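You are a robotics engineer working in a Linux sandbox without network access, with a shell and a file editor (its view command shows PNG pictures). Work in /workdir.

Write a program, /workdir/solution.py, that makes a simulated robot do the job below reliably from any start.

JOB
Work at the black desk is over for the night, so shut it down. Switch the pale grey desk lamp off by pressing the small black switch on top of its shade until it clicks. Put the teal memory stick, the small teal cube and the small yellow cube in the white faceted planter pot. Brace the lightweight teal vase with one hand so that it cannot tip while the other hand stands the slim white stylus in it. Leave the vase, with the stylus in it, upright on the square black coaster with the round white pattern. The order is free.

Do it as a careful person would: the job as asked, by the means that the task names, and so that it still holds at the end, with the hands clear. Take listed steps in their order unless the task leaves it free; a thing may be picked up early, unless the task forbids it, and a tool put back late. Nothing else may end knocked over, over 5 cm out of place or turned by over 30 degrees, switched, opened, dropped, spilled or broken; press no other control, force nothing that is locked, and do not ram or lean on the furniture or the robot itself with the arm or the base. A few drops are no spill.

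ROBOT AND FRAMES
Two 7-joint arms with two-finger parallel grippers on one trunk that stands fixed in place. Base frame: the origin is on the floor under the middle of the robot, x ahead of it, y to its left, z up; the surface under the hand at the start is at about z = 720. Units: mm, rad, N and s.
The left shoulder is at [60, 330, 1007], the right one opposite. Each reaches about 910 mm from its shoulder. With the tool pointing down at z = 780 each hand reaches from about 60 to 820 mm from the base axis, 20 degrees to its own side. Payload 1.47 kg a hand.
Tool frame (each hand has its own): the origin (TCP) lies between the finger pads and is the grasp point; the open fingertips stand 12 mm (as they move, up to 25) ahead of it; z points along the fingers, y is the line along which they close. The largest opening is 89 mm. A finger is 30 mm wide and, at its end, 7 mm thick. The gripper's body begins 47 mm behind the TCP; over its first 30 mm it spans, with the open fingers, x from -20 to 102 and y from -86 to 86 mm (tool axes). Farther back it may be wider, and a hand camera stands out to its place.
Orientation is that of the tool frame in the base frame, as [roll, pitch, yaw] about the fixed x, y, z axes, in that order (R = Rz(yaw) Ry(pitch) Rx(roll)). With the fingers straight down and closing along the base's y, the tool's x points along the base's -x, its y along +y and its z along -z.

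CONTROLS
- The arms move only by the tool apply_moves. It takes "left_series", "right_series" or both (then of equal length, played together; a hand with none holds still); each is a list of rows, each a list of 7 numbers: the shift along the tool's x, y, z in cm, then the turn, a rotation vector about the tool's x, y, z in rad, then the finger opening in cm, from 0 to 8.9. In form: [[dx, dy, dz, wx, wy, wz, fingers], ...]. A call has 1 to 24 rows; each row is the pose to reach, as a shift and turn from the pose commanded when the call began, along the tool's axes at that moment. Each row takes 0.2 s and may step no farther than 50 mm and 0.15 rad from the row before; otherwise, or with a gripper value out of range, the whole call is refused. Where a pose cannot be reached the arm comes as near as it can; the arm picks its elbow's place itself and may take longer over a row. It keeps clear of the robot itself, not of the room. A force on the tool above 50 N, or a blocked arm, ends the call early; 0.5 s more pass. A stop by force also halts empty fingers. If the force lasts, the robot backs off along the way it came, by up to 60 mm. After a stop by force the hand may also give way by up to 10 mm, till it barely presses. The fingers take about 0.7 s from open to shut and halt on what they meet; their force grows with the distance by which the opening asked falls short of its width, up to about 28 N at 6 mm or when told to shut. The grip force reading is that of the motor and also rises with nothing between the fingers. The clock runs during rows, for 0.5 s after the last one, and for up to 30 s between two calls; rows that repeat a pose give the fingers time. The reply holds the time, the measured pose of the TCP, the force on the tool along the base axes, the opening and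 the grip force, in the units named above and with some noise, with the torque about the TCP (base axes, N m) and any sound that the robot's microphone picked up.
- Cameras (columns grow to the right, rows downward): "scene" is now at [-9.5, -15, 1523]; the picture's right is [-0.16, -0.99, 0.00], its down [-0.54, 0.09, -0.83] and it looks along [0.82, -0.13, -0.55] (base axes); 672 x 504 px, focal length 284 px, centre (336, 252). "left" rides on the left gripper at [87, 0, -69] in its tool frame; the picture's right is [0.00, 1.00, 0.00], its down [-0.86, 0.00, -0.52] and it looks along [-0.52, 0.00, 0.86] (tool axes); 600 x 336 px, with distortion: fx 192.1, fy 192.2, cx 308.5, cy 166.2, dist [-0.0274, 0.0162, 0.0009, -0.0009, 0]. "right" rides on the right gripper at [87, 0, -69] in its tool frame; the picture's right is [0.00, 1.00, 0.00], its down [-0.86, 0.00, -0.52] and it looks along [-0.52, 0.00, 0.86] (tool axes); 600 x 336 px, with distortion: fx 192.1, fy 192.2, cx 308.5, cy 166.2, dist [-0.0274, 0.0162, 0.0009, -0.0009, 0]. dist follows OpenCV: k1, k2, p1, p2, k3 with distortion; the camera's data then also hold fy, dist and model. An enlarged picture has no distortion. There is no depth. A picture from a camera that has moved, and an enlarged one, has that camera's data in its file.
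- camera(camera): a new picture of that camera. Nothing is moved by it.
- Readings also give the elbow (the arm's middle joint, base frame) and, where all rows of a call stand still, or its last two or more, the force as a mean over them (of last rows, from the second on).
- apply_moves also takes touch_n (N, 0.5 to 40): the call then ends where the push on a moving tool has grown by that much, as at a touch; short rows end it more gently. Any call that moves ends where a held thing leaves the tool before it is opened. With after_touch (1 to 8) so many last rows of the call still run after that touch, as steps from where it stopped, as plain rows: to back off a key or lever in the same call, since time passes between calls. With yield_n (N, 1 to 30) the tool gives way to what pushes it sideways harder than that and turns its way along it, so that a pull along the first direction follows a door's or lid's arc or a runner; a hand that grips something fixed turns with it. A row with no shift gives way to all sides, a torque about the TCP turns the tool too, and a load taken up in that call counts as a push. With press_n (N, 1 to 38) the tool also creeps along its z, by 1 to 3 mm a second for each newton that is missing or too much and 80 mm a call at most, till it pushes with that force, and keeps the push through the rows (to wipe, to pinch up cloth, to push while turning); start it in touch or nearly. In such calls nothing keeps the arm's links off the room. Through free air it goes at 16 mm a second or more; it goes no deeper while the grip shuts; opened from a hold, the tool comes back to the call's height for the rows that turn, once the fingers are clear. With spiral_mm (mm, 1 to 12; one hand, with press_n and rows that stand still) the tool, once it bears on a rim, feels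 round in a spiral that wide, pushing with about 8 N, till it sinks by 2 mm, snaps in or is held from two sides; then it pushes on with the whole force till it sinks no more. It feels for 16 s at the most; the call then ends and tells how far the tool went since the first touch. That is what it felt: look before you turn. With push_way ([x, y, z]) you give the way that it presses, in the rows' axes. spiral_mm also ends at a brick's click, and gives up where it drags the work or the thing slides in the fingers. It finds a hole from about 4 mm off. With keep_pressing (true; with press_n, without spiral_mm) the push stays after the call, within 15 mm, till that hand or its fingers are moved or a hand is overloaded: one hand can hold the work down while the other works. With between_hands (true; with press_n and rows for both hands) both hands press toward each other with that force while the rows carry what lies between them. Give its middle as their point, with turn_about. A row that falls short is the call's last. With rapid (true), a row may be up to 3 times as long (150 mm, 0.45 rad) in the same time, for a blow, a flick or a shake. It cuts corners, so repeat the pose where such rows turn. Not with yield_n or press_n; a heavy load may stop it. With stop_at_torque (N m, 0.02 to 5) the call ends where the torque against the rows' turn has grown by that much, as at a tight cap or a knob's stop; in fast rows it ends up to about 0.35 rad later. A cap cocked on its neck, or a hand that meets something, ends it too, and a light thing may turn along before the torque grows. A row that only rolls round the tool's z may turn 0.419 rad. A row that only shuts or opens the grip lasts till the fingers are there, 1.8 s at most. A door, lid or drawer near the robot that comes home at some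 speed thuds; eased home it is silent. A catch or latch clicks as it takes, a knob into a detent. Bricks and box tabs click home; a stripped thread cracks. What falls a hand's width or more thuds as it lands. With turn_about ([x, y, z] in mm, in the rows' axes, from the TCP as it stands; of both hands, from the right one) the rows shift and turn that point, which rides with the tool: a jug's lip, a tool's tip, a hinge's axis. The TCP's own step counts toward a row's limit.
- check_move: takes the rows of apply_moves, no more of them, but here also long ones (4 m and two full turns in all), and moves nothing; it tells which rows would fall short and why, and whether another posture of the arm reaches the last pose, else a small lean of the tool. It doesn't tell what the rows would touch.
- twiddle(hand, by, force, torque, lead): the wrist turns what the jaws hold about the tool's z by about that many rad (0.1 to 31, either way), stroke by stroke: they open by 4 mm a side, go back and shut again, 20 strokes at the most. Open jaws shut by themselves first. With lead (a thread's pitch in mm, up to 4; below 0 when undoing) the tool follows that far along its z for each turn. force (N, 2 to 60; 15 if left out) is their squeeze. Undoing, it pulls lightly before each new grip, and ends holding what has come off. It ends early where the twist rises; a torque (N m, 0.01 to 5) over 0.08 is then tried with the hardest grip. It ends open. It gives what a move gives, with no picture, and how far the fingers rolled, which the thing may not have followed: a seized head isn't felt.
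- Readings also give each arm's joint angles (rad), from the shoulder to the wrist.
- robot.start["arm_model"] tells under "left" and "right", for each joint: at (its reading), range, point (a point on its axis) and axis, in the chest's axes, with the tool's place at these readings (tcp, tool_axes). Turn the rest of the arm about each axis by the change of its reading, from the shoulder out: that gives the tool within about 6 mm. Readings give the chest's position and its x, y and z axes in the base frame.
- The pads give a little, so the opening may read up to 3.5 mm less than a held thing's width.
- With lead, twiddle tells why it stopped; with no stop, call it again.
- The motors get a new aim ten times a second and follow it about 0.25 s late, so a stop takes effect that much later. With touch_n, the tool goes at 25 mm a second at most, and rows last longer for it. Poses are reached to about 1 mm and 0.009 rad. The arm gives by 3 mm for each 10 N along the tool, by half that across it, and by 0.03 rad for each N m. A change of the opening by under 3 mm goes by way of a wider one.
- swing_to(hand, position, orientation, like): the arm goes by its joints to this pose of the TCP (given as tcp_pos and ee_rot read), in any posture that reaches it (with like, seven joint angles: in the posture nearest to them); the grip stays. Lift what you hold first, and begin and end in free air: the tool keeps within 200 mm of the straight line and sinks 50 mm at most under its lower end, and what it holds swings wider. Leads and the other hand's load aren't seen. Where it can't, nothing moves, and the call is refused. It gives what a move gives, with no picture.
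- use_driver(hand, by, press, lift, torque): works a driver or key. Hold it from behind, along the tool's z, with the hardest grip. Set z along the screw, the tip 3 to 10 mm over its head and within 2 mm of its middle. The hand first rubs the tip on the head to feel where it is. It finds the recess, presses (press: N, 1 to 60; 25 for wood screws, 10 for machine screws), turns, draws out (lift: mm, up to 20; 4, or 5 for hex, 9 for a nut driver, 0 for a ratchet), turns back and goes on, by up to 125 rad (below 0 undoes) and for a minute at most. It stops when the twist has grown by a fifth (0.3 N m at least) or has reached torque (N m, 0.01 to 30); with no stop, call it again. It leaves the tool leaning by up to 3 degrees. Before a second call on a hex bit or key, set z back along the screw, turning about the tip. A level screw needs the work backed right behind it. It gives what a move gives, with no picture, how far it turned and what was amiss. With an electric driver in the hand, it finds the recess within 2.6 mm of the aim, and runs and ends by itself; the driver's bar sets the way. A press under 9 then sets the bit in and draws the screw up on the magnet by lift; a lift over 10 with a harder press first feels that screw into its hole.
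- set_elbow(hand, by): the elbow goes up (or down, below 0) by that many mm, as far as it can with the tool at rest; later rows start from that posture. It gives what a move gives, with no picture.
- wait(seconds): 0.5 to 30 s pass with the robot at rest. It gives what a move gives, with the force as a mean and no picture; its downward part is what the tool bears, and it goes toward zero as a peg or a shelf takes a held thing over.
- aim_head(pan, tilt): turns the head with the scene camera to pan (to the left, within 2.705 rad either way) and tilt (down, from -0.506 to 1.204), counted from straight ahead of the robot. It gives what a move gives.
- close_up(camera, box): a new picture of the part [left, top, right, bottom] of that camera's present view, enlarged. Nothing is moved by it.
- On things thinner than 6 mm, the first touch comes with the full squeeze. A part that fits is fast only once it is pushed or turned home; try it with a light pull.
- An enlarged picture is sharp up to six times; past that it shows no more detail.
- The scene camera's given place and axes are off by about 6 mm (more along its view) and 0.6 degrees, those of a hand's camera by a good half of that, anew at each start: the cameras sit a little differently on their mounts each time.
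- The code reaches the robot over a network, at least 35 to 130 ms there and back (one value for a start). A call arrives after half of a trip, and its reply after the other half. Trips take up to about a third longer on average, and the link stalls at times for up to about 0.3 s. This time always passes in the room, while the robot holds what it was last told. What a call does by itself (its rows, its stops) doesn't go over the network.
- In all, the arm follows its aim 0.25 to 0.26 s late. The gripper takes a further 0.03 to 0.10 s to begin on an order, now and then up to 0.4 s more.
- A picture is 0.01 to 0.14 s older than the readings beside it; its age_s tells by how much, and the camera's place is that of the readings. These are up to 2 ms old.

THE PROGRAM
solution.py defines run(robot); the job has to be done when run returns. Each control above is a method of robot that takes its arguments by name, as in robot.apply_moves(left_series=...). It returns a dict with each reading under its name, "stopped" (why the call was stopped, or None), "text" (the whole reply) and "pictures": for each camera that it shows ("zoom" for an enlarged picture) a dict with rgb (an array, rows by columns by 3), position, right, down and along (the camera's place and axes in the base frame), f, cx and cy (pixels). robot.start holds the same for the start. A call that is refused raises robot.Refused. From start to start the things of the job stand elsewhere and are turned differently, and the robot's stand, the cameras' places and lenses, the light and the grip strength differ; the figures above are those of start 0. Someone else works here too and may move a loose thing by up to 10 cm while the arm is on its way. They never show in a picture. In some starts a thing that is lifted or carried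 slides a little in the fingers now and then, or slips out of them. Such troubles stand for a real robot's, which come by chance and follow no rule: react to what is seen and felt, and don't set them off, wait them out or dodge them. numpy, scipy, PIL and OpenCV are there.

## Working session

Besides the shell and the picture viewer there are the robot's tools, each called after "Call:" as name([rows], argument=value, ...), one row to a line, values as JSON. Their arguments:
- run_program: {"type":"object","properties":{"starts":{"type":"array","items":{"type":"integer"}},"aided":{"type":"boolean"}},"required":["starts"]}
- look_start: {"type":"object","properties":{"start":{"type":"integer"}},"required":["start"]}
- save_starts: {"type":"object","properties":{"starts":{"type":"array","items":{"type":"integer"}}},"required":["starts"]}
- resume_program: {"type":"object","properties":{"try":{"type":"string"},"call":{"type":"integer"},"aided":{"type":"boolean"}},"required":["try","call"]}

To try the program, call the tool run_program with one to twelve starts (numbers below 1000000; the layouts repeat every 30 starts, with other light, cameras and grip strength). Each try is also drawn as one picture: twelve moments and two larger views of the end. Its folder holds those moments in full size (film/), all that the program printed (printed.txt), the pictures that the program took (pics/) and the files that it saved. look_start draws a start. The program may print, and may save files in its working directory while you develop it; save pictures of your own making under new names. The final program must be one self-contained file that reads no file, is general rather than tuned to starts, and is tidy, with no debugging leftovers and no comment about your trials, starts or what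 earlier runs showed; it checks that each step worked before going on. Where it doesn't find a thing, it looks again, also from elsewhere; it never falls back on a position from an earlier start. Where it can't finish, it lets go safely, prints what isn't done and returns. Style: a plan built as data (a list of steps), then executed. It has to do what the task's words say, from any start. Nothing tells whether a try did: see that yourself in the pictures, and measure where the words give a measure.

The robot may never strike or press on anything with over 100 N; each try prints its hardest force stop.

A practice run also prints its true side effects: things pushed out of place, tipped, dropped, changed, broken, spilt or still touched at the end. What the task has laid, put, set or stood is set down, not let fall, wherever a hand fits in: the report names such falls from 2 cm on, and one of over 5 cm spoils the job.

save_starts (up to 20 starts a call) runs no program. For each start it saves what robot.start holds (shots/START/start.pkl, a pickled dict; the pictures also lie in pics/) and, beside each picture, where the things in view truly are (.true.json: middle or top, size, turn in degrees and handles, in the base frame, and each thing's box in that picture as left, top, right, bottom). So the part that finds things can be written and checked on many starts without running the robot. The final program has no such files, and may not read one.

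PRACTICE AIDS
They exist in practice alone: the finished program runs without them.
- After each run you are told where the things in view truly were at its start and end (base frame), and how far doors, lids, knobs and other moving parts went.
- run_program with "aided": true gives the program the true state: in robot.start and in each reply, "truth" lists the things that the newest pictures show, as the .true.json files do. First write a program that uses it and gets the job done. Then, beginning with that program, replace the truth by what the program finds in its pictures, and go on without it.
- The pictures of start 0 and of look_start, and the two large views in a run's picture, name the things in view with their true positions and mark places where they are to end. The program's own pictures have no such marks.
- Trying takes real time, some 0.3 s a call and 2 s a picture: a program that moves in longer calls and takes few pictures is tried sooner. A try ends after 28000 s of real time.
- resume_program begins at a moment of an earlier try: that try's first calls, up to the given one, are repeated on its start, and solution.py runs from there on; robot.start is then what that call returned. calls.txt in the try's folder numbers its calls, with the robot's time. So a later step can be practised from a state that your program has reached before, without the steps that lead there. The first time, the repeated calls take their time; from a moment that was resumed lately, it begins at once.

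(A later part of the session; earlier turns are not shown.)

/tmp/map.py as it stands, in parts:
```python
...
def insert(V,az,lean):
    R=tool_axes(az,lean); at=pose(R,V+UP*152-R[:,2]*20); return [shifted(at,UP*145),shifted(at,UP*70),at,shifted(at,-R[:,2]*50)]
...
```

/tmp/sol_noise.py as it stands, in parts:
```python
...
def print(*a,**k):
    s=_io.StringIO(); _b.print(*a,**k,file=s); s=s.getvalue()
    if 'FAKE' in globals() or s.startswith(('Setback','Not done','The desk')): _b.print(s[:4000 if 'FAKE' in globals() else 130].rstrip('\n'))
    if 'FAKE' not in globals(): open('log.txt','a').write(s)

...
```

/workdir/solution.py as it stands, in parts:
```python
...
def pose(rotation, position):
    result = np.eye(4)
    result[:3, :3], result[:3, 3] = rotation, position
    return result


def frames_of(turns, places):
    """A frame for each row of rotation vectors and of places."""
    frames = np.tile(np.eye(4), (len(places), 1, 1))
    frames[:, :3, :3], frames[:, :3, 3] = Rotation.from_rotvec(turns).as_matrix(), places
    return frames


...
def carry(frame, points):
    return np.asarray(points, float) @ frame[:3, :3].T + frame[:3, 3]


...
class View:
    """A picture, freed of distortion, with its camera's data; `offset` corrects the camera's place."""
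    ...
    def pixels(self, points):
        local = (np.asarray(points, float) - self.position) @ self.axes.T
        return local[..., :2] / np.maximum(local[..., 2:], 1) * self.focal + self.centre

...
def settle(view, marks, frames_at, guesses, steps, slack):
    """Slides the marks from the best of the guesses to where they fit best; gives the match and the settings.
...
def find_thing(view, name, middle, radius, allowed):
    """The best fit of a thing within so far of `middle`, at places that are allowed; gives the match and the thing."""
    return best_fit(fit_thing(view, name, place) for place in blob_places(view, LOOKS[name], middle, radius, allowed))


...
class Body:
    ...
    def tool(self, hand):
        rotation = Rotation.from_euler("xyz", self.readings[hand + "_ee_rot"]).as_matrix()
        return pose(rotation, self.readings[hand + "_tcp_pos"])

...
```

```bash
cd /workdir && sed -n 1,340p src/60_skills.py
```

```text
# ---------------------------------------------------------------- handling

# How a small thing is pinched: the width between the fingers, how high their tips stay and how the hand is turned
# to the thing; then how far from the thing's middle, at what lean and at what sideways tilt (degrees), best first.
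Pinch = namedtuple("Pinch", "width above turn asides leans tilts", defaults=[(0,)])
PINCHES = {
    "teal cube": Pinch(CUBE_EDGE, 10.0, 0, (0,), (0, -12, 12, -24, 24, -36, 36)),
    "yellow cube": Pinch(CUBE_EDGE, 10.0, 0, (0,), (0, -12, 12, -24, 24, -36, 36)),
    "memory stick": Pinch(18.0, 0.0, 0, (0, -7, 7), (0, -10, 10, -20, 20)),
    "stylus": Pinch(2 * STYLUS_RADIUS, 0.0, 0, (61, 55, 49), (-12, 0, -20)),
}
# Pinches that only serve to bring a thing out of a tight spot.
TILTED_PINCH = Pinch(CUBE_EDGE, 1.0, 0, (0,), sorted(range(-36, 37, 6), key=abs), (0, -10, 10, -20, 20))
MAKESHIFT_PINCHES = {
    "teal cube": [TILTED_PINCH],
    "yellow cube": [TILTED_PINCH],
    "memory stick": [Pinch(53.0, 1.0, 90, (0, -6, 6, -11, 11), (0, -12, 12, -24, 24, -36, 36)),
                     Pinch(18.0, 0.0, 0, (14, -14, 21, -21), (0, -12, 12, -24, 24))],
    "stylus": [Pinch(2 * STYLUS_RADIUS, 0.0, 0, (0, -30, 30, -55, 55), (0, -15, 15, -30, 30, -45, 45))],
}
VESSELS = {"teal cube": "planter", "yellow cube": "planter", "memory stick": "planter", "stylus": "vase"}
PAD_HALF = 15.0
CARRY_GRIP, BRACE_GRIP, CARRY_HEIGHT = 66.0, 92.0, 18.0
FACINGS = np.radians(np.arange(-180, 180, 20))
VASE_BALLS = np.array([(0, 0, z, r) for z, r in ((45, 45), (78, 37), (105, 26), (135, 20), (155, 22))]
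                      + [(*point, 12) for point in hoops([(12, 24)], 8)])
Team = namedtuple("Team", "cost place left way")


def way_to_vase(tool):
    """The open fingers come in where the vase is slim, and then sink round its belly."""
    high = shifted(tool, 22 * UP)
    return [backed(high, 70), high, tool]


def best_of_each(options, now=None, count=1):
    """So many unlike options for each way, best first; postures far from `now` count as a little worse."""
    if now is not None:
        options = [option._replace(cost=option.cost + 0.25 * effort(option.postures[0], now)) for option in options]
    best = {}
    for option in sorted(options, key=cost_of):
        kept = best.setdefault(option.index, [])
        if len(kept) < count and all(np.abs(option.postures[0] - other.postures[0]).max() > 0.35 for other in kept):
            kept.append(option)
    return sorted(itertools.chain(*best.values()), key=cost_of)


class Worker(Watcher):
    """The handling that the job is made of. Anything that goes amiss raises Setback."""

    def __init__(self, robot):
        super().__init__(robot)
        # Places of the vase at which the hands could not meet.
        self.cramped_places = []

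    def approach(self, hand, name, plan, space, opening=None, still_good=lambda way: True):
        """Goes to the start of the best way to a thing, and looks at the thing again from there.

        plan(thing) gives the ways and their costs, space() where to judge them. Gives the way, fitted to the look."""
        for _ in range(5):
            before = self.things[name]
            ways, costs = plan(before)
            planned = np.array(ways[self.reach(hand, ways, costs, space())])
            if opening:
                self.grip(hand, opening)
            way = self.spot(hand, name).change_since(before) @ planned
            distance, angle = span(planned[1], way[1])
            near = distance < 3 and angle < 0.06 or distance < 18 and angle < 0.25 and self.fits(hand, space(), way)
            if near and still_good(way):
                return way
        raise Setback(f"the {name} is never where it was last seen")

    def feel_to(self, hand, goal, pace=2.5):
        """Creeps towards the goal and stops at a touch; tells whether it touched."""
        stopped = self.glide(hand, goal, pace=pace, touch_n=3.0)["stopped"]
        self.check_hold(hand)
        return bool(stopped)

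    def take(self, hand, name, least, most):
        """Shuts the fingers on a thing whose width has to lie between least and most."""
        width = self.grip(hand, 0)
        if self.readings["stopped"] or not least < width < most:
            raise Setback(f"the {hand} fingers missed the {name}")
        frame = np.linalg.inv(self.tool(hand)) @ self.things[name].frame
        frame[1, 3] = 0.0
        self.held[hand] = Hold(name, frame, max(0.3 * width, 5))
        self.offered.discard(name)

    def check_hold(self, hand):
        if self.held[hand] and self.width(hand) < self.held[hand].least:
            raise Setback(f"the {self.held[hand].name} slipped out of the {hand} hand")

    def let_go(self, hand, spare):
        self.grip(hand, self.width(hand) + spare)
        self.held[hand] = self.loads[hand] = None

    def draw_back(self, hand, by=70.0):
        """Takes the open hand back the way its fingers point, or as near to that as there is room for."""
        tool, space = self.tool(hand), self.space(hand, without=self.things)
        goals = [shifted(backed(tool, share * by), up * UP) for share in (1, 0.7, 0.4) for up in (15, 0, 30)]
        ways = np.array([blend(tool, goal, (0, 0.5, 1)) for goal in goals])
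        gap, strain, _ = space.rate(np.tile(self.joints(hand), (len(ways), 1)), ways)
        self.glide(hand, goals[np.argmin(tightness(gap, strain) + 0.3 * np.arange(len(ways)))], pace=15)

    def park(self, hand):
        """Takes the hand up and out of the head's view of the work."""
        side, work = (1 if hand == "left" else -1), self.space(hand, TRAVEL_OPENING)
        work.soft, work.give = [rod(self.head.position, point, 5) for point in carry(self.desk_frame, WORK_AREA)], 72.0
        if work.clearance(self.joints(hand)[None])[0] < 25 or self.tool(hand)[2, 3] < 1000:
            self.reach(hand, [[grasp(np.array([x, side * y, z]), facing, lean)]
                              for x, y, z in ((330, 330, 1230), (330, 330, 1050), (200, 500, 1280), (150, 650, 1280))
                              for facing in FACINGS[::2] for lean in (-0.6, 0.0, 0.6)], work=work)

    def park_left(self):
        try:
            self.park("left")
        except NoRoom:
            self.park("right")
            self.park("left")

    def take_stock(self):
        """Clears the head's view and finds where everything is now; gives the picture."""
        self.park_left()
        self.park("right")
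        overview = self.overview()
        self.survey(overview)
        self.at_rest = True
        return overview

    def hover(self, point):
        """Takes the right hand to where its camera overlooks the desk round a point, given in the desk's frame."""
        point = carry(self.desk_frame, point)
        self.reach("right", [[grasp(point, facing, lean, 210)] for facing in FACINGS for lean in (-0.3, 0, 0.3, 0.6)])

    def get_bearings(self):
        """Looks the desk over with the head, and checks that against a look from the right hand."""
        overview = self.take_stock()
        self.hover(WORK_MIDDLE)
        self.align_head(overview)

    def search(self, *names):
        """Looks for things whose places are not known, with the head and then the right hand; gives those not found."""
        missing = lambda: [name for name in names if name not in self.things and name not in self.stowed]
        if missing() and not self.at_rest:
            self.take_stock()
        for point in SEARCH_POINTS:
            if missing():
                with contextlib.suppress(NoRoom):
                    self.hover(point)
                    self.scan("right", missing())
        return missing()

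    def need(self, *names):
        missing = self.search(*names)
        if missing:
            raise Setback("not to be found: " + ", ".join(missing))

    def recover(self):
        """After a setback: puts down what the hands hold, takes them clear, and looks afresh."""
        for hand in ("right", "left"):
            hold = self.held[hand]
            if hold and self.width(hand) > hold.least and hand == "right":
                self.put_vase_aside() if hold.name == "vase" else self.put_aside()
                continue
            vessel = hold and self.things.get(VESSELS.get(hold.name))
            if vessel and apart(self.tool(hand)[:3, 3], vessel.foot) < 90:
                self.offered.add(hold.name)
            if self.tool(hand)[2, 3] < DESK_Z + 200:
                self.let_go(hand, 8 if self.tool(hand)[2, 2] < -0.75 else WIDE_OPEN)
                self.draw_back(hand)
            self.held[hand] = self.loads[hand] = None
        self.take_stock()

    # ---- the lamp

    def switch_lamp_off(self):
        """Presses the switch with the edge of one finger, while the other stands out beyond the lamp's cap."""
        switch, axis = self.find_switch(), self.desk_frame[:3, :3] @ SWITCH_AXIS
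        ways = []
        for facing, side in itertools.product(math.atan2(axis[1], axis[0]) + np.radians(range(-40, 20, 10)), (1, -1)):
            along = unit(heading(facing) - axis * (heading(facing) @ axis))
            axes = np.column_stack([-axis, np.cross(axis, along), along]) @ about((0, 1, 0), radians(-4))
            on_it = pose(axes, switch - axes @ (-PAD_HALF, side * (TRAVEL_OPENING / 2 + 3.5), 16))
            ways.append([shifted(on_it, -30 * axis), shifted(on_it, -7 * axis), shifted(on_it, 9 * axis)])
        self.grip("right", TRAVEL_OPENING)
        clear, near, deep = ways[self.reach("right", ways, work=self.space("right", without=["lamp cap"]))]
        before = self.lamp_glow()
        self.move("right", near, pace=10)
        for force in (2.5, 2.0, 2.0):
            reply = self.glide("right", deep, pace=0.8, touch_n=force)
            if "click" in reply["text"] or not reply["stopped"]:
                break
        self.glide("right", shifted(self.tool("right"), -10 * axis), pace=3)
        self.move("right", clear, pace=10)
        if self.lamp_glow() > before * (0.97 if "click" in reply["text"] else 0.85):
            raise Setback("the lamp's light has not gone out")
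        self.lamp_off = True

    def find_switch(self):
        """Sights the switch with the right hand's camera from two sides."""
        guess, sightings = carry(self.desk_frame, SWITCH_PLACE), []
        ahead = math.atan2(self.desk_frame[1, 0], self.desk_frame[0, 0])
        for facing, distance in ((-15, 120), (30, 85), (-25, 85), (10, 70)):
            self.reach("right", [[grasp(guess, ahead + radians(facing + turn), radians(lean), distance)]
                                 for turn in (-8, 0, 8) for lean in (80, 85, 90)])
            sightings += self.sight_switch(self.look("right"))
            switch = meeting_point(sightings)
            if switch is not None:
                self.align_desk(switch)
                return switch
        raise Setback("the lamp's switch is not to be seen")

    # ---- small things

    def lead_gap(self, tool, width, opening):
        """How far the lead stays from the fingers, and from the space between them, as they close on this width."""
        tip, half = tip_reach(width), opening / 2 + 7
        jaws = block((-PAD_HALF, PAD_HALF), (-half, half), (tip - 45, tip)).moved(tool)
        return jaws.distance(beads(2, *self.lead[::3])[:, :3]).min() - LEAD_RADIUS

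    def finger_gap(self, solids, tool, opening):
        balls = finger_balls(opening)
        return (gap_to(solids, carry(tool, balls[:, :3])) - balls[:, 3]).min()

    def fouls(self, tool, width, opening, margin):
        """Whether a pinch at this pose would catch the lead or land on the clamp's plate."""
        return min(self.lead_gap(tool, width, opening), self.finger_gap(self.in_room([CLAMP_PLATE]), tool, opening)) < margin

    def finger_room(self, name, width, tool):
        """The widest fair opening for a pinch at this pose, and the gap that it leaves to the thing's neighbours."""
        near = [solid for other, thing in self.things.items() if other != name for solid in thing.solids()]
        near += self.in_room([CLAMP_PLATE])
        for spare in (18, 13, 9, 6):
            gap = min(self.finger_gap(near, tool, width + spare), self.lead_gap(tool, width, width + spare))
            if gap > 2:
                break
        return width + spare, gap

    def under_lead(self, thing, margin, motion=np.eye(4)):
        """Whether the lead crosses a flat thing, or comes within the margin, once the thing has made this motion."""
        half = KINDS[thing.name].solids[0].half
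        plan = carry(motion, thing.spine()) * (1, 1, 0) + DESK_Z * UP
        return half[2] < 8 and self.gap_to_lead(plan).min() < half[1] + margin

    def lifts(self, thing, grip):
        """Strings of motions that lift a thing which is held at `grip`, each with its cost.

        A thing under the lead is drawn out with its far end kept low, so that the lead slides down and off it."""
        if not self.under_lead(thing, 5):
            return [([pose(np.eye(3), up * UP) for up in (6, 15, 25, 35)], 0.0)]
        solid, (inward, across) = thing.solids()[0], self.desk_frame[:3, :2].T
        crossing = self.lead[solid.distance(self.lead).argmin()]
        away = across * np.sign((grip - crossing) @ across)
        length = (crossing - solid.middle) @ away + np.abs(away @ solid.rotation) @ solid.half + 18
        along = solid.rotation[:, 0] * math.copysign(1, solid.rotation[:, 0] @ (grip - crossing))
        far_end, hinge, lifts = thing.foot - solid.half[0] * along, np.cross(along, UP), []
        for slant, slope in itertools.product((0, -0.45, 0.45), (1.2, 0.8, 0.3)):
            slide = length * (away + slant * inward)
            motions = [pose(about(hinge, steep * slope), far_end + share * slide + up * UP) @ pose(np.eye(3), -far_end)
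                       for share, steep, up in ((0.25, 0.5, 6), (0.6, 0.8, 6), (1, 1, 6), (1, 1, 35))]
            swept = np.concatenate([carry(motion, thing.spine()) for motion in motions])
            gap = min(*gap_to(self.obstacles(without=[thing.name, "coaster"]), swept), self.gap_to_edge(thing.foot + slide))
            lifts.append((motions, np.linalg.norm(slide) / 25 * (2.2 - slope) + slope + max(12 - gap, 0)))
        return lifts

    def pinch_ways(self, thing, pinch, wary=False):
        """Ways to look at a thing, pinch it and lift it, and their costs; if wary, only those that foul nothing."""
        sides, ways, costs = KINDS[thing.name].sides, [], []
        leans, tilts = np.radians(pinch.leans), np.radians(pinch.tilts)
        for side, aside, lean, tilt in itertools.product(range(sides), pinch.asides, leans, tilts):
            facing = thing.yaw + radians(pinch.turn) + side * 2 * math.pi / sides
            dip = PAD_HALF * abs(math.sin(lean)) + (pinch.width / 2 + 16) * abs(math.sin(tilt))
            tip = thing.foot + aside * heading(facing) + UP * (pinch.above + dip)
            tool = backed(pose(about(heading(facing), tilt) @ tool_axes(facing, lean), tip), tip_reach(pinch.width))
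            opening, gap = self.finger_room(thing.name, pinch.width, tool)
            if wary and self.fouls(tool, pinch.width, opening, 1.0):
                continue
            bump = gap_to(self.in_room(UNEVEN), tip) < 18 and pinch.above < 5
            cost = (5 * abs(lean - leans[0]) + 5 * abs(tilt) + 0.4 * pinch.asides.index(aside)
                    + (pinch.width + 18 - opening) / 8 + max(2 - gap, 0) + 1.5 * bump)
            for motions, lift_cost in self.lifts(thing, tip):
                ways.append([backed(tool, 75), backed(tool, 30), tool, *(motions @ tool)])
                costs.append(cost + lift_cost)
        if not ways:
            raise NoRoom(f"the fingers have no room beside the {thing.name}")
        return ways, costs

    def pinch_space(self, pinch, without=()):
        flat = [name for name in self.things if name not in ("planter", "vase")]
        return self.space("right", pinch.width + 14, without=[*flat, *without])

    def sink_fingers(self, tool, pinch):
        """Feels down to the pose of a pinch and eases off at a touch; gives how much too high the touch came."""
        if not self.feel_to("right", tool if pinch.above else shifted(tool, -2 * UP)):
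            return 0.0
        touch = self.tool("right")
        self.glide("right", shifted(touch, 1.2 * UP))
        return touch[2, 3] - tool[2, 3]

    def pick(self, name, pinch, wary):
        """Pinches a small thing with the right hand and lifts it. Fingers that land on something low go narrower."""
        def comes_free(way):
            fouls = wary and self.fouls(way[2], pinch.width, pinch.width + 6, -0.5)
            return not (fouls or self.under_lead(self.things[name], 0, way[-1] @ np.linalg.inv(way[2])))

        self.openings["right"] = min(pinch.width + 18, TRAVEL_OPENING)
        _, above, tool, *way_out = self.approach("right", name, lambda thing: self.pinch_ways(thing, pinch, wary),
                                                 lambda: self.pinch_space(pinch), still_good=comes_free)
        self.openings["right"], _ = self.finger_room(name, pinch.width, tool)
        self.move("right", above, backed(tool, 16), pace=15)
        too_high = self.sink_fingers(tool, pinch)
        if 2.5 < too_high < 7:
            self.grip("right", pinch.width + 5)
            too_high = self.sink_fingers(tool, pinch)
        if too_high > 11 - pinch.above / 2:
            raise Setback(f"the fingers came down on something beside the {name}")
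        self.take("right", name, min(pinch.width / 2, 5), pinch.width + min(0.3 * pinch.width, 8))
        solid = KINDS[name].solids[0].moved(self.held["right"].frame)
        reach = solid.rotation[:, 0] * (solid.half[0] - solid.half[1])
        self.loads["right"] = beads(solid.half[1] + 1, solid.middle - reach, solid.middle + reach)
        del self.things[name]
        self.move("right", shifted(tool, 6 * UP), *way_out, pace=10)
        self.check_hold("right")

    def fetch(self, name):
        """Picks a small thing up properly, first bringing it into the open if there is no room for that."""
        for wary, pinch in itertools.product((True, False), (PINCHES[name], *MAKESHIFT_PINCHES.get(name, ()))):
            try:
                self.pick(name, pinch, wary)
            except NoRoom:
                continue
            if pinch is not PINCHES[name]:
                self.put_aside()
                self.pick(name, PINCHES[name], True)
            return
        raise NoRoom(f"the right hand has no room to take the {name}")

    def free_spots(self, radius, without=()):
```

Call:
save_starts(starts=[284,298])

```text
shots/284: start.pkl, pics/000_scene.true.json, pics/000_right.true.json, pics/000_left.true.json
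shots/298: start.pkl, pics/000_scene.true.json, pics/000_right.true.json, pics/000_left.true.json
```

```bash
cd /workdir && md5sum solution.py && cat dev/p_log.py dev/p_cmp.py && sed -n 38,56p runs/033_start298/calls.txt && echo && sed -n 40,56p runs/033_start284/calls.txt && cat runs/033_start298/pics/052_right.json; ls runs/033_start284/pics/*.png | sed -n 15,22p
```

```text
ab011f74266bb17a766af508afcdb550  solution.py


# ---- logging (practice only)
import time as _time, json as _json
_call0=Body.call
def _call(self,name,**k):
    t=_time.time(); think=t-getattr(self,'_t',t)
    try: r=_call0(self,name,**k)
    except Setback as e:
        print('   !',e); raise
    self.n=getattr(self,'n',0)+1; self._t=_time.time()
    h=k.get('hand') or ('left' if 'left_series' in k else 'right')
    std=('time','left_','right_','chest','head pan',"right joints allow","left joints allow","stopped in")
    extra=[l[:100] for l in r['text'].split('\n') if l and not l.startswith(std)]
    if name in('swing_to','apply_moves','wait','set_elbow'):
        print(f"  [{self.n}] t={r.get('time')} ({think:.0f}+{_time.time()-t:.0f}s) {name[:5]} {h[0]}{len(k.get(h+'_series',[]))} {np.round(r[h+'_tcp_pos'],1).tolist()} F={r.get(h+'_mean force',r[h+'_ft_force'])} w={r[h+'_opening']} q={np.round(r[h+'_joint angles'],1).tolist()}", (r['stopped'] or '')[:110], extra or '')
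    else:
        self.pic=getattr(self,'pic',0)+bool(r.get('pictures'))
        print(f"  [{self.n}] {name} {k.get('camera','')} pic {self.pic}")
    seen={}
    for t in r.get('truth',[]):
        if t['name'] in ('memory stick','printed planter','printed vase','stylus','coaster','test cube'):
            key=t['name']+('2' if t['name'] in seen else ''); seen[key]=t['centre']
    was=getattr(self,'_was',{})
    if 'test cube2' not in seen: seen.pop('test cube',None)
    held=[x.name for x in getattr(self,'held',{}).values() if x]
    for key,c in seen.items():
        if key in was and math.dist(c,was[key])>2.5 and not any(n.split()[-1] in key for n in held): print('      MOVED',key,was[key],'->',c)
    self._was={**was,**seen}
    return r
Body.call=_call
def _note(self,*what):
    keep={kk:(v.tolist() if hasattr(v,'tolist') else v) for kk,v in self.readings.items() if kk not in('pictures','arm_model','text')}
    keep.update(what=what,pic=getattr(self,'pic',0),desk=self.desk_frame.tolist(),cubes=getattr(self,'_cubes',None),stowed=sorted(self.stowed),
        things={n:[*t.foot,t.yaw] for n,t in self.things.items()},held={h:x and [x.name,x.frame.tolist()] for h,x in self.held.items()})
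    open('state.jsonl','a').write(_json.dumps(keep)+'\n')
Body.note=_note
_fol=Body.follow
def _follow(self,hand,leg):
    r=_fol(self,hand,leg); d=np.abs(self.joints(hand)-leg.posture).max()
    if d>.1: print('       posture off by %.2f'%d)
    return r
Body.follow=_follow
for _n in ('switch_lamp_off','stow','pick','carry_vase','stand_stylus','lower_stylus','park','put_aside','put_vase_aside','recover','brace_vase'):
    if hasattr(Worker,_n):
        def _w(self,*a,_f=getattr(Worker,_n),_n=_n,**k):
            print('==',_n,*[np.round(x) if isinstance(x,np.ndarray) and x.ndim==1 else x if isinstance(x,str) else '' for x in a]); return _f(self,*a,**k)
        setattr(Worker,_n,_w)
import builtins as _b, io as _io
def print(*a,**k):
    s=_io.StringIO(); _b.print(*a,**k,file=s); s=s.getvalue()
    if 'FAKE' in globals() or s.startswith(('Setback','Not done','The desk')): _b.print(s[:4000 if 'FAKE' in globals() else 130].rstrip('\n'))
    if 'FAKE' not in globals(): open('log.txt','a').write(s)

# ---- perception against truth (practice only)
_TN={'memory stick':'memory stick','planter':'printed planter','vase':'printed vase','stylus':'stylus','coaster':'coaster','teal cube':'test cube','yellow cube':'test cube'}
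def _err(self,thing):
    c=[t for t in self.readings.get('truth',[]) if t['name']==_TN[thing.name]]
    s=f"{thing.name} {thing.foot[:2].round().tolist()} {math.degrees(thing.yaw):.0f}"
    if not c: return s
    t=min(c,key=lambda t:apart(t['centre'],thing.foot)); d=(thing.foot-t['centre'])[:2]
    return s+f" err {d.round(1).tolist()} {math.degrees(wrapped(thing.yaw-radians(t['yaw']),2*math.pi/KINDS[thing.name].sides)):.0f}"+(' BAD' if np.linalg.norm(d)>14 else '')
def _wrap(name,tell):
    f=getattr(Watcher,name)
    def w(self,*a,**k):
        r=f(self,*a,**k); print('    >>',name,tell(self,r,*a)); self.note(name,*[x if isinstance(x,str) else x.tolist() for x in a if isinstance(x,(str,np.ndarray))]); return r
    setattr(Watcher,name,w)
def _leadtxt(self): return 'lead y '+str((carry(np.linalg.inv(self.desk_frame),self.lead)[::8,1]-LEAD[::8,1]).round().tolist())
def _tr(self,*names): return [(t['name'],t['centre'],t.get('tilt')) for t in self.readings.get('truth',[]) if t['name'] in names]
_wrap('find_desk',lambda s,r:(s.desk_frame[:3,3].round(1),round(math.degrees(math.atan2(s.desk_frame[1,0],s.desk_frame[0,0])),1)))
_wrap('align_desk',lambda s,r,p:(p.round(1),s.desk_frame[:3,3].round(1),s.camera_errors['scene'].round(1),[t for t in s.readings.get('truth',[]) if 'switch' in t['name']]))
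_wrap('calibrate',lambda s,r,h:s.camera_errors[h].round(1))
_wrap('sight_switch',lambda s,r,v:len(r))
_wrap('lamp_glow',lambda s,r:round(float(r),3))
_wrap('align_head',lambda s,r,v:s.camera_errors['scene'].round(1))
_wrap('survey',lambda s,r,v:'; '.join(_err(s,t) for t in s.things.values())+f' stowed {sorted(s.stowed)} '+_leadtxt(s))
_wrap('scan',lambda s,r,*a:'; '.join(_err(s,t) for t in s.things.values()))
_wrap('glance',lambda s,r,h,n:(_err(s,r) if r else n+' NOT SEEN')+(' '+_leadtxt(s) if n not in BULKY else ''))
_wrap('seen_in_planter',lambda s,r,n:(r,_tr(s,_TN[n],'printed planter')))
_wrap('seek_covered_coaster',lambda s,r,v,l:'coaster' in s.things)
_wrap('seen_in_vase',lambda s,r,h:(r,_tr(s,'stylus','printed vase')))
_wrap('sight_stylus',lambda s,r,t,d:(r[0].round(1),'tip',t.round(1),r[1].round(1),'down',d.round(2),r[2].round(2),'middle',carry(s.tool('right'),r[1]-STYLUS_HALF*r[2]).round(1),_tr(s,'stylus','printed vase')))
_seek0=Watcher.seek
def _seek(self,view,name,*a,**k):
    r=_seek0(self,view,name,*a,**k); print(f'       seek {name} {r[0]:.2f}',end=''); return r
Watcher.seek=_seek
38 69.9 s close_up
39 73.8 s apply_moves
40 78.6 s apply_moves
41 78.7 s camera
42 80.8 s apply_moves
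43 82.4 s apply_moves
44 84.0 s apply_moves
45 85.0 s apply_moves
46 86.9 s apply_moves
47 88.0 s apply_moves
48 91.9 s apply_moves
49 92.0 s close_up
50 99.6 s apply_moves
51 99.8 s camera
52 101.8 s apply_moves
53 103.8 s apply_moves
54 104.9 s apply_moves
55 106.4 s apply_moves
56 110.2 s apply_moves

40 73.5 s close_up
41 77.1 s apply_moves
42 80.8 s apply_moves
43 81.0 s camera
44 82.8 s apply_moves
45 84.9 s apply_moves
46 86.2 s apply_moves
47 87.2 s apply_moves
48 89.1 s apply_moves
49 92.9 s apply_moves
50 93.0 s close_up
51 96.8 s apply_moves
52 100.8 s apply_moves
53 101.0 s camera
54 102.9 s apply_moves
55 104.9 s apply_moves
56 106.0 s apply_moves
{"position": [161.4, 164.4, 897.7], "right": [0.2024, 0.9793, -0.002], "down": [0.8397, -0.1725, 0.5149], "along": [0.5038, -0.1059, -0.8573], "f": 192.1, "cx": 308.5, "cy": 166.2, "fy": 192.2, "dist": [-0.0274, 0.0162, 0.0009, -0.0009, 0], "model": "radial", "age_s": 0.025}runs/033_start284/pics/041_right.png
runs/033_start284/pics/048_right.png
runs/033_start284/pics/051_zoom.png
runs/033_start284/pics/055_right.png
runs/033_start284/pics/064_zoom.png
runs/033_start284/pics/068_right.png
runs/033_start284/pics/077_right.png
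runs/033_start284/pics/083_right.png
```

```bash
cd /workdir && cat > dev/y1.py <<'EOF'
import sys,json,glob,cv2,numpy as np,math
sys.path.insert(0,'/workdir')
import solution as S
def load(f):
    j=json.load(open(f[:-3]+'json')); j['rgb']=cv2.imread(f)[...,::-1]; return j
def tool_of(j):
    A=np.array([j['right'],j['down'],j['along']]); 
    M=np.array([[0,1,0],[-0.857,0,-0.515],[-0.515,0,0.857]])
    R=A.T@M; u,_,v=np.linalg.svd(R); R=u@v
    return S.pose(R,np.array(j['position'])-R@np.array([87,0,-69.]))
tiles=[]
for s in (298,284):
    r=f'runs/033_start{s}'
    pics=[f for f in sorted(glob.glob(r+'/pics/*.png')) if '/000_' not in f]
    T=[t for t in json.load(open(f'shots/{s}/pics/000_scene.true.json')) if 'cube' in str(t)] if isinstance(json.load(open(f'shots/{s}/pics/000_scene.true.json')),list) else json.load(open(f'shots/{s}/pics/000_scene.true.json'))
    print(s,T)
    j=load(pics[1]); view=S.View(j); tool=tool_of(j)
    guesses = np.mgrid[-9:10:1.5, -9:10:1.5, -12:13:2].reshape(3, -1).T @ view.axes @ tool[:3, :3]
    score, shift = S.settle(view, S.FINGER_SCREWS, lambda shifts: tool @ S.frames_of(0 * shifts, shifts), guesses, (1, 1, 1), 1)
    print('calib',score,shift)
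    for k in (14,16):
        j=load(pics[k]); tool=tool_of(j); view=S.View(j,tool[:3,:3]@-shift)
        sc,t=S.find_thing(view,'yellow cube',tool[:3,3],130,lambda p:p[:,0]>-999)
        print(pics[k],'tool',tool[:3,3].round(),tool[:3,2].round(2),'fit',round(sc,2),t.foot.round(1),round(math.degrees(t.yaw)))
        px=view.pixels(S.carry(t.frame,S.CUBE)); c=px.mean(0).astype(int)
        im=cv2.resize(view.rgb[c[1]-40:c[1]+40,c[0]-40:c[0]+40,::-1].astype(np.uint8),None,fx=4,fy=4,interpolation=cv2.INTER_CUBIC)
        for p in px: cv2.circle(im,tuple(((p-c+40.5)*4).astype(int)),2,(0,0,255),-1)
        tiles.append(im)
cv2.imwrite('/tmp/y1.png',np.hstack(tiles))
EOF
python3 dev/y1.py
```

```text
298 {'time_s': 0.0, 'things': [{'name': 'memory stick', 'centre': [394.0, -37.0, 724.0], 'size': [53.0, 18.0, 8.0], 'yaw': 118.0, 'tilt': 0, 'foot_top_z': [720.0, 728.0], 'box': [329, 377, 345, 390]}, {'name': 'printed planter', 'centre': [460.0, -151.0, 752.0], 'size': [86.0, 84.0, 65.0], 'yaw': -30.0, 'tilt': 0, 'foot_top_z': [720.0, 785.0], 'box': [357, 341, 383, 371]}, {'name': 'test cube', 'centre': [401.0, 48.0, 731.0], 'size': [22.0, 22.0, 22.0], 'yaw': -48.0, 'tilt': 0, 'foot_top_z': [720.0, 742.0], 'box': [305, 376, 315, 389]}, {'name': 'test cube', 'centre': [241.0, 145.0, 731.0], 'size': [22.0, 22.0, 22.0], 'yaw': 80.0, 'tilt': 0, 'foot_top_z': [720.0, 742.0], 'box': [265, 440, 277, 454]}, {'name': 'printed vase', 'centre': [572.0, -264.0, 780.0], 'size': [84.0, 82.0, 120.0], 'yaw': 89.0, 'tilt': 0, 'foot_top_z': [720.0, 840.0], 'box': [383, 307, 409, 340]}, {'name': 'stylus', 'centre': [276.0, -145.0, 724.0], 'size': [166.0, 9.0, 9.0], 'yaw': -99.0, 'tilt': 23, 'foot_top_z': [718.0, 730.0], 'box': [349, 420, 410, 430]}, {'name': 'coaster', 'centre': [590.0, -160.0, 722.0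], 'size': [100.0, 100.0, 4.0], 'yaw': -90.0, 'tilt': 0, 'foot_top_z': [720.0, 724.0], 'box': [352, 319, 381, 342]}, {'name': 'nozzle box', 'centre': [348.0, -525.0, 1074.0], 'size': [90.0, 60.0, 18.0], 'yaw': -86.0, 'tilt': 0, 'foot_top_z': [1065.0, 1083.0], 'box': [525, 299, 584, 327]}, {'name': 'masking tape roll', 'centre': [475.0, -565.0, 1080.0], 'size': [136.0, 134.0, 30.0], 'yaw': -90.0, 'tilt': 0, 'foot_top_z': [1065.0, 1095.0], 'box': [502, 256, 567, 296]}, {'name': 'laptop', 'centre': [603.0, 206.0, 949.0], 'size': [356.0, 246.0, 12.0], 'yaw': -102.0, 'tilt': 25, 'foot_top_z': [892.0, 1006.0], 'box': [192, 250, 318, 334]}, {'name': 'laptop lid', 'centre': [708.0, 184.0, 1131.0], 'handles': [[704.0, 185.0, 1250.0]], 'moves': 'turns', 'axis': [0.21, 0.98, 0.0], 'pivot': [709.0, 183.0, 1008.0], 'now': 113.0, 'shut_open': [0.0, 130.0], 'box': [195, 182, 318, 257]}, {'name': 'filament printer print head', 'centre': [709.0, -545.0, 1331.0], 'moves': 'slides', 'axis': [0.0, -1.0, 0.0], 'now': 0.2, 'shut_open': [0.0, 200.0], 'box': [489, 121, 533, 177]}]}
calib 0.997353196144104 [2.03565184 1.7500341  0.52263242]
runs/033_start298/pics/052_right.png tool [247. 147. 829.] [-0. -0. -1.] fit 0.88 [242.3 145.1 720. ] -10
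runs/033_start298/pics/065_right.png tool [270. 180. 829.] [-0. -0. -1.] fit 0.9 [268.6 174.9 720. ] 89
284 {'time_s': 0.0, 'things': [{'name': 'memory stick', 'centre': [405.0, -336.0, 724.0], 'size': [53.0, 18.0, 8.0], 'yaw': -171.0, 'tilt': 0, 'foot_top_z': [720.0, 728.0], 'box': [359, 361, 372, 376]}, {'name': 'printed planter', 'centre': [578.0, -301.0, 752.0], 'size': [86.0, 84.0, 65.0], 'yaw': -167.0, 'tilt': 0, 'foot_top_z': [720.0, 785.0], 'box': [324, 315, 346, 341]}, {'name': 'test cube', 'centre': [432.0, -247.0, 731.0], 'size': [22.0, 22.0, 22.0], 'yaw': -88.0, 'tilt': 0, 'foot_top_z': [720.0, 742.0], 'box': [334, 364, 343, 376]}, {'name': 'test cube', 'centre': [314.0, -96.0, 731.0], 'size': [22.0, 22.0, 22.0], 'yaw': 65.0, 'tilt': 0, 'foot_top_z': [720.0, 742.0], 'box': [301, 422, 310, 434]}, {'name': 'printed vase', 'centre': [471.0, -443.0, 780.0], 'size': [84.0, 82.0, 120.0], 'yaw': -14.0, 'tilt': 0, 'foot_top_z': [720.0, 840.0], 'box': [371, 316, 397, 350]}, {'name': 'stylus', 'centre': [344.0, -490.0, 724.0], 'size': [166.0, 9.0, 9.0], 'yaw': -67.0, 'tilt': 23, 'foot_top_z': [718.0, 730.0], 'box': [402, 350, 427, 384]}, {'name': 'coaster', 'centre': [640.0, -410.0, 722.0], 'size': [100.0, 100.0, 4.0], 'yaw': -90.0, 'tilt': 0, 'foot_top_z': [720.0, 724.0], 'box': [338, 303, 369, 326]}]}
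calib 0.9985326826572418 [ 2.804674   -1.00000962 -5.91535648]
runs/033_start284/pics/055_right.png tool [312. -96. 826.] [-0.01  0.   -1.  ] fit 0.85 [313.6 -94.7 720. ] 63
runs/033_start284/pics/068_right.png tool [305. -38. 831.] [ 0.  0. -1.] fit 0.86 [304.5 -40.7 720. ] 43
```

View /tmp/y1.png

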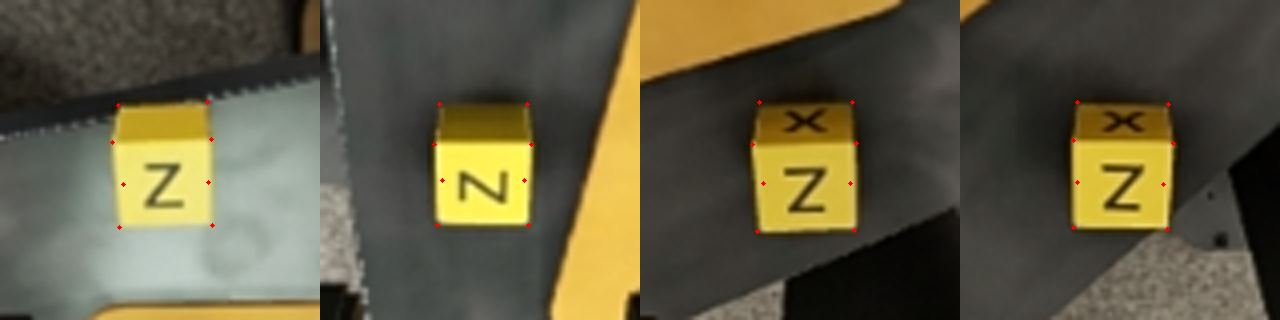

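```bash
cd /workdir && md5sum solution.py && md5sum runs/03[234]_start*/solution.py | cut -c1-32 | sort | uniq -c && echo --- && grep -H Setback runs/03[234]_start*/printed.txt | cut -c1-200; grep -L "The desk is shut down" runs/03[234]_start*/printed.txt; echo --- && grep -n -i -E "\bopen\(|truth|pickle|json|imwrite|np\.load|np\.save|debug|todo|trial|start [0-9]|sleep" solution.py; grep -n -E "^import|^from|print\(" solution.py; python3 -m pyflakes solution.py 2>&1 | head; echo --- && sed -n 1,16p solution.py && cat src/70_plan.py
```

```text
ab011f74266bb17a766af508afcdb550  solution.py
     30 ab011f74266bb17a766af508afcdb550
---
runs/032_start272/printed.txt:Setback: the vase slides in the fingers.
runs/032_start272/printed.txt:Setback: the right hand did not arrive: stopped in row 14 (right hand): the held thing left the tool; the commanded pose is now the measured one.
runs/032_start275/printed.txt:Setback: the stylus is not to be seen where it was.
runs/032_start283/printed.txt:Setback: the stylus slipped out of the right hand.
runs/033_start284/printed.txt:Setback: the right fingers missed the yellow cube.
runs/033_start297/printed.txt:Setback: the right hand did not arrive: stopped in row 3 (right hand): the held thing left the tool; the commanded pose is now the measured one.
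runs/033_start297/printed.txt:Setback: the vase slides in the fingers.
runs/033_start298/printed.txt:Setback: the fingers came down on something beside the yellow cube.
runs/034_start287/printed.txt:Setback: the memory stick is not to be seen where it was.
---
8:import contextlib
9:import copy
10:import itertools
11:import math
12:import operator
13:from collections import namedtuple
14:from math import radians
16:import cv2
17:import numpy as np
18:from scipy import ndimage, optimize, spatial
19:from scipy.spatial.transform import Rotation
2028:        print(f"Setback: {setback}.")
2053:    print("Not done: " + "; ".join(left_over) + "." if left_over else "The desk is shut down.")
python3.13: No module named pyflakes
---
"""Shuts the black desk down for the night.

The lamp is switched off, the memory stick and both cubes go into the planter, the stylus is stood in the vase while
the left hand braces that, and the vase is left on the coaster. Everything is found in the pictures by fitting its
outline, and the arms are routed round a model of the furniture. PLAN, at the end, lists the steps.
Units are mm and rad; poses are 4 x 4 matrices in the base frame.
"""
import contextlib
import copy
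import itertools
import math
import operator
from collections import namedtuple
from math import radians

import cv2


# ---------------------------------------------------------------- the plan

# Each step: its words, the skill and what it is given, and how to tell that the step is done.
Step = namedtuple("Step", "words skill arguments done")
LOOK_OVER = Step("take the hands clear and look the desk over", "take_stock", (), lambda worker: worker.at_rest)
PLAN = [
    Step("switch the lamp off", "switch_lamp_off", (), lambda worker: worker.lamp_off),
    Step("find the things on the desk", "get_bearings", (), lambda worker: worker.head_aligned),
    Step("put the teal cube in the planter", "stow", ("teal cube",), lambda worker: "teal cube" in worker.stowed),
    LOOK_OVER,
    Step("put the yellow cube in the planter", "stow", ("yellow cube",), lambda worker: "yellow cube" in worker.stowed),
    LOOK_OVER,
    Step("put the memory stick in the planter", "stow", ("memory stick",), lambda worker: "memory stick" in worker.stowed),
    LOOK_OVER,
    Step("stand the stylus in the braced vase", "stand_stylus", (), lambda worker: "stylus" in worker.stowed),
    LOOK_OVER,
    Step("leave the vase on the coaster", "put_vase_on_coaster", (), Worker.vase_on_coaster),
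    LOOK_OVER,
]
ROUNDS, GOES_AT_A_STEP = 3, 3


def attempt(action, *arguments):
    """Runs the action, and gives the setback that it met, if any."""
    try:
        action(*arguments)
    except Setback as setback:
        print(f"Setback: {setback}.")
        return setback
    return None


def carry_out(worker, step):
    """Has a few goes at a step. Where room is short, the hand may push the hanging lead a little farther aside."""
    worker.lead_give = LEAD_GIVE
    for _ in range(GOES_AT_A_STEP):
        if step.done(worker):
            return
        setback = attempt(getattr(worker, step.skill), *step.arguments)
        if isinstance(setback, NoRoom):
            worker.lead_give += LEAD_GIVE
        for _ in range(GOES_AT_A_STEP):
            setback = setback and attempt(worker.recover)


def run(robot):
    worker = Worker(robot)
    if not attempt(worker.get_ready):
        for _ in range(ROUNDS):
            for step in PLAN:
                carry_out(worker, step)
    left_over = [step.words for step in dict.fromkeys(PLAN) if not step.done(worker)]
    print("Not done: " + "; ".join(left_over) + "." if left_over else "The desk is shut down.")
```

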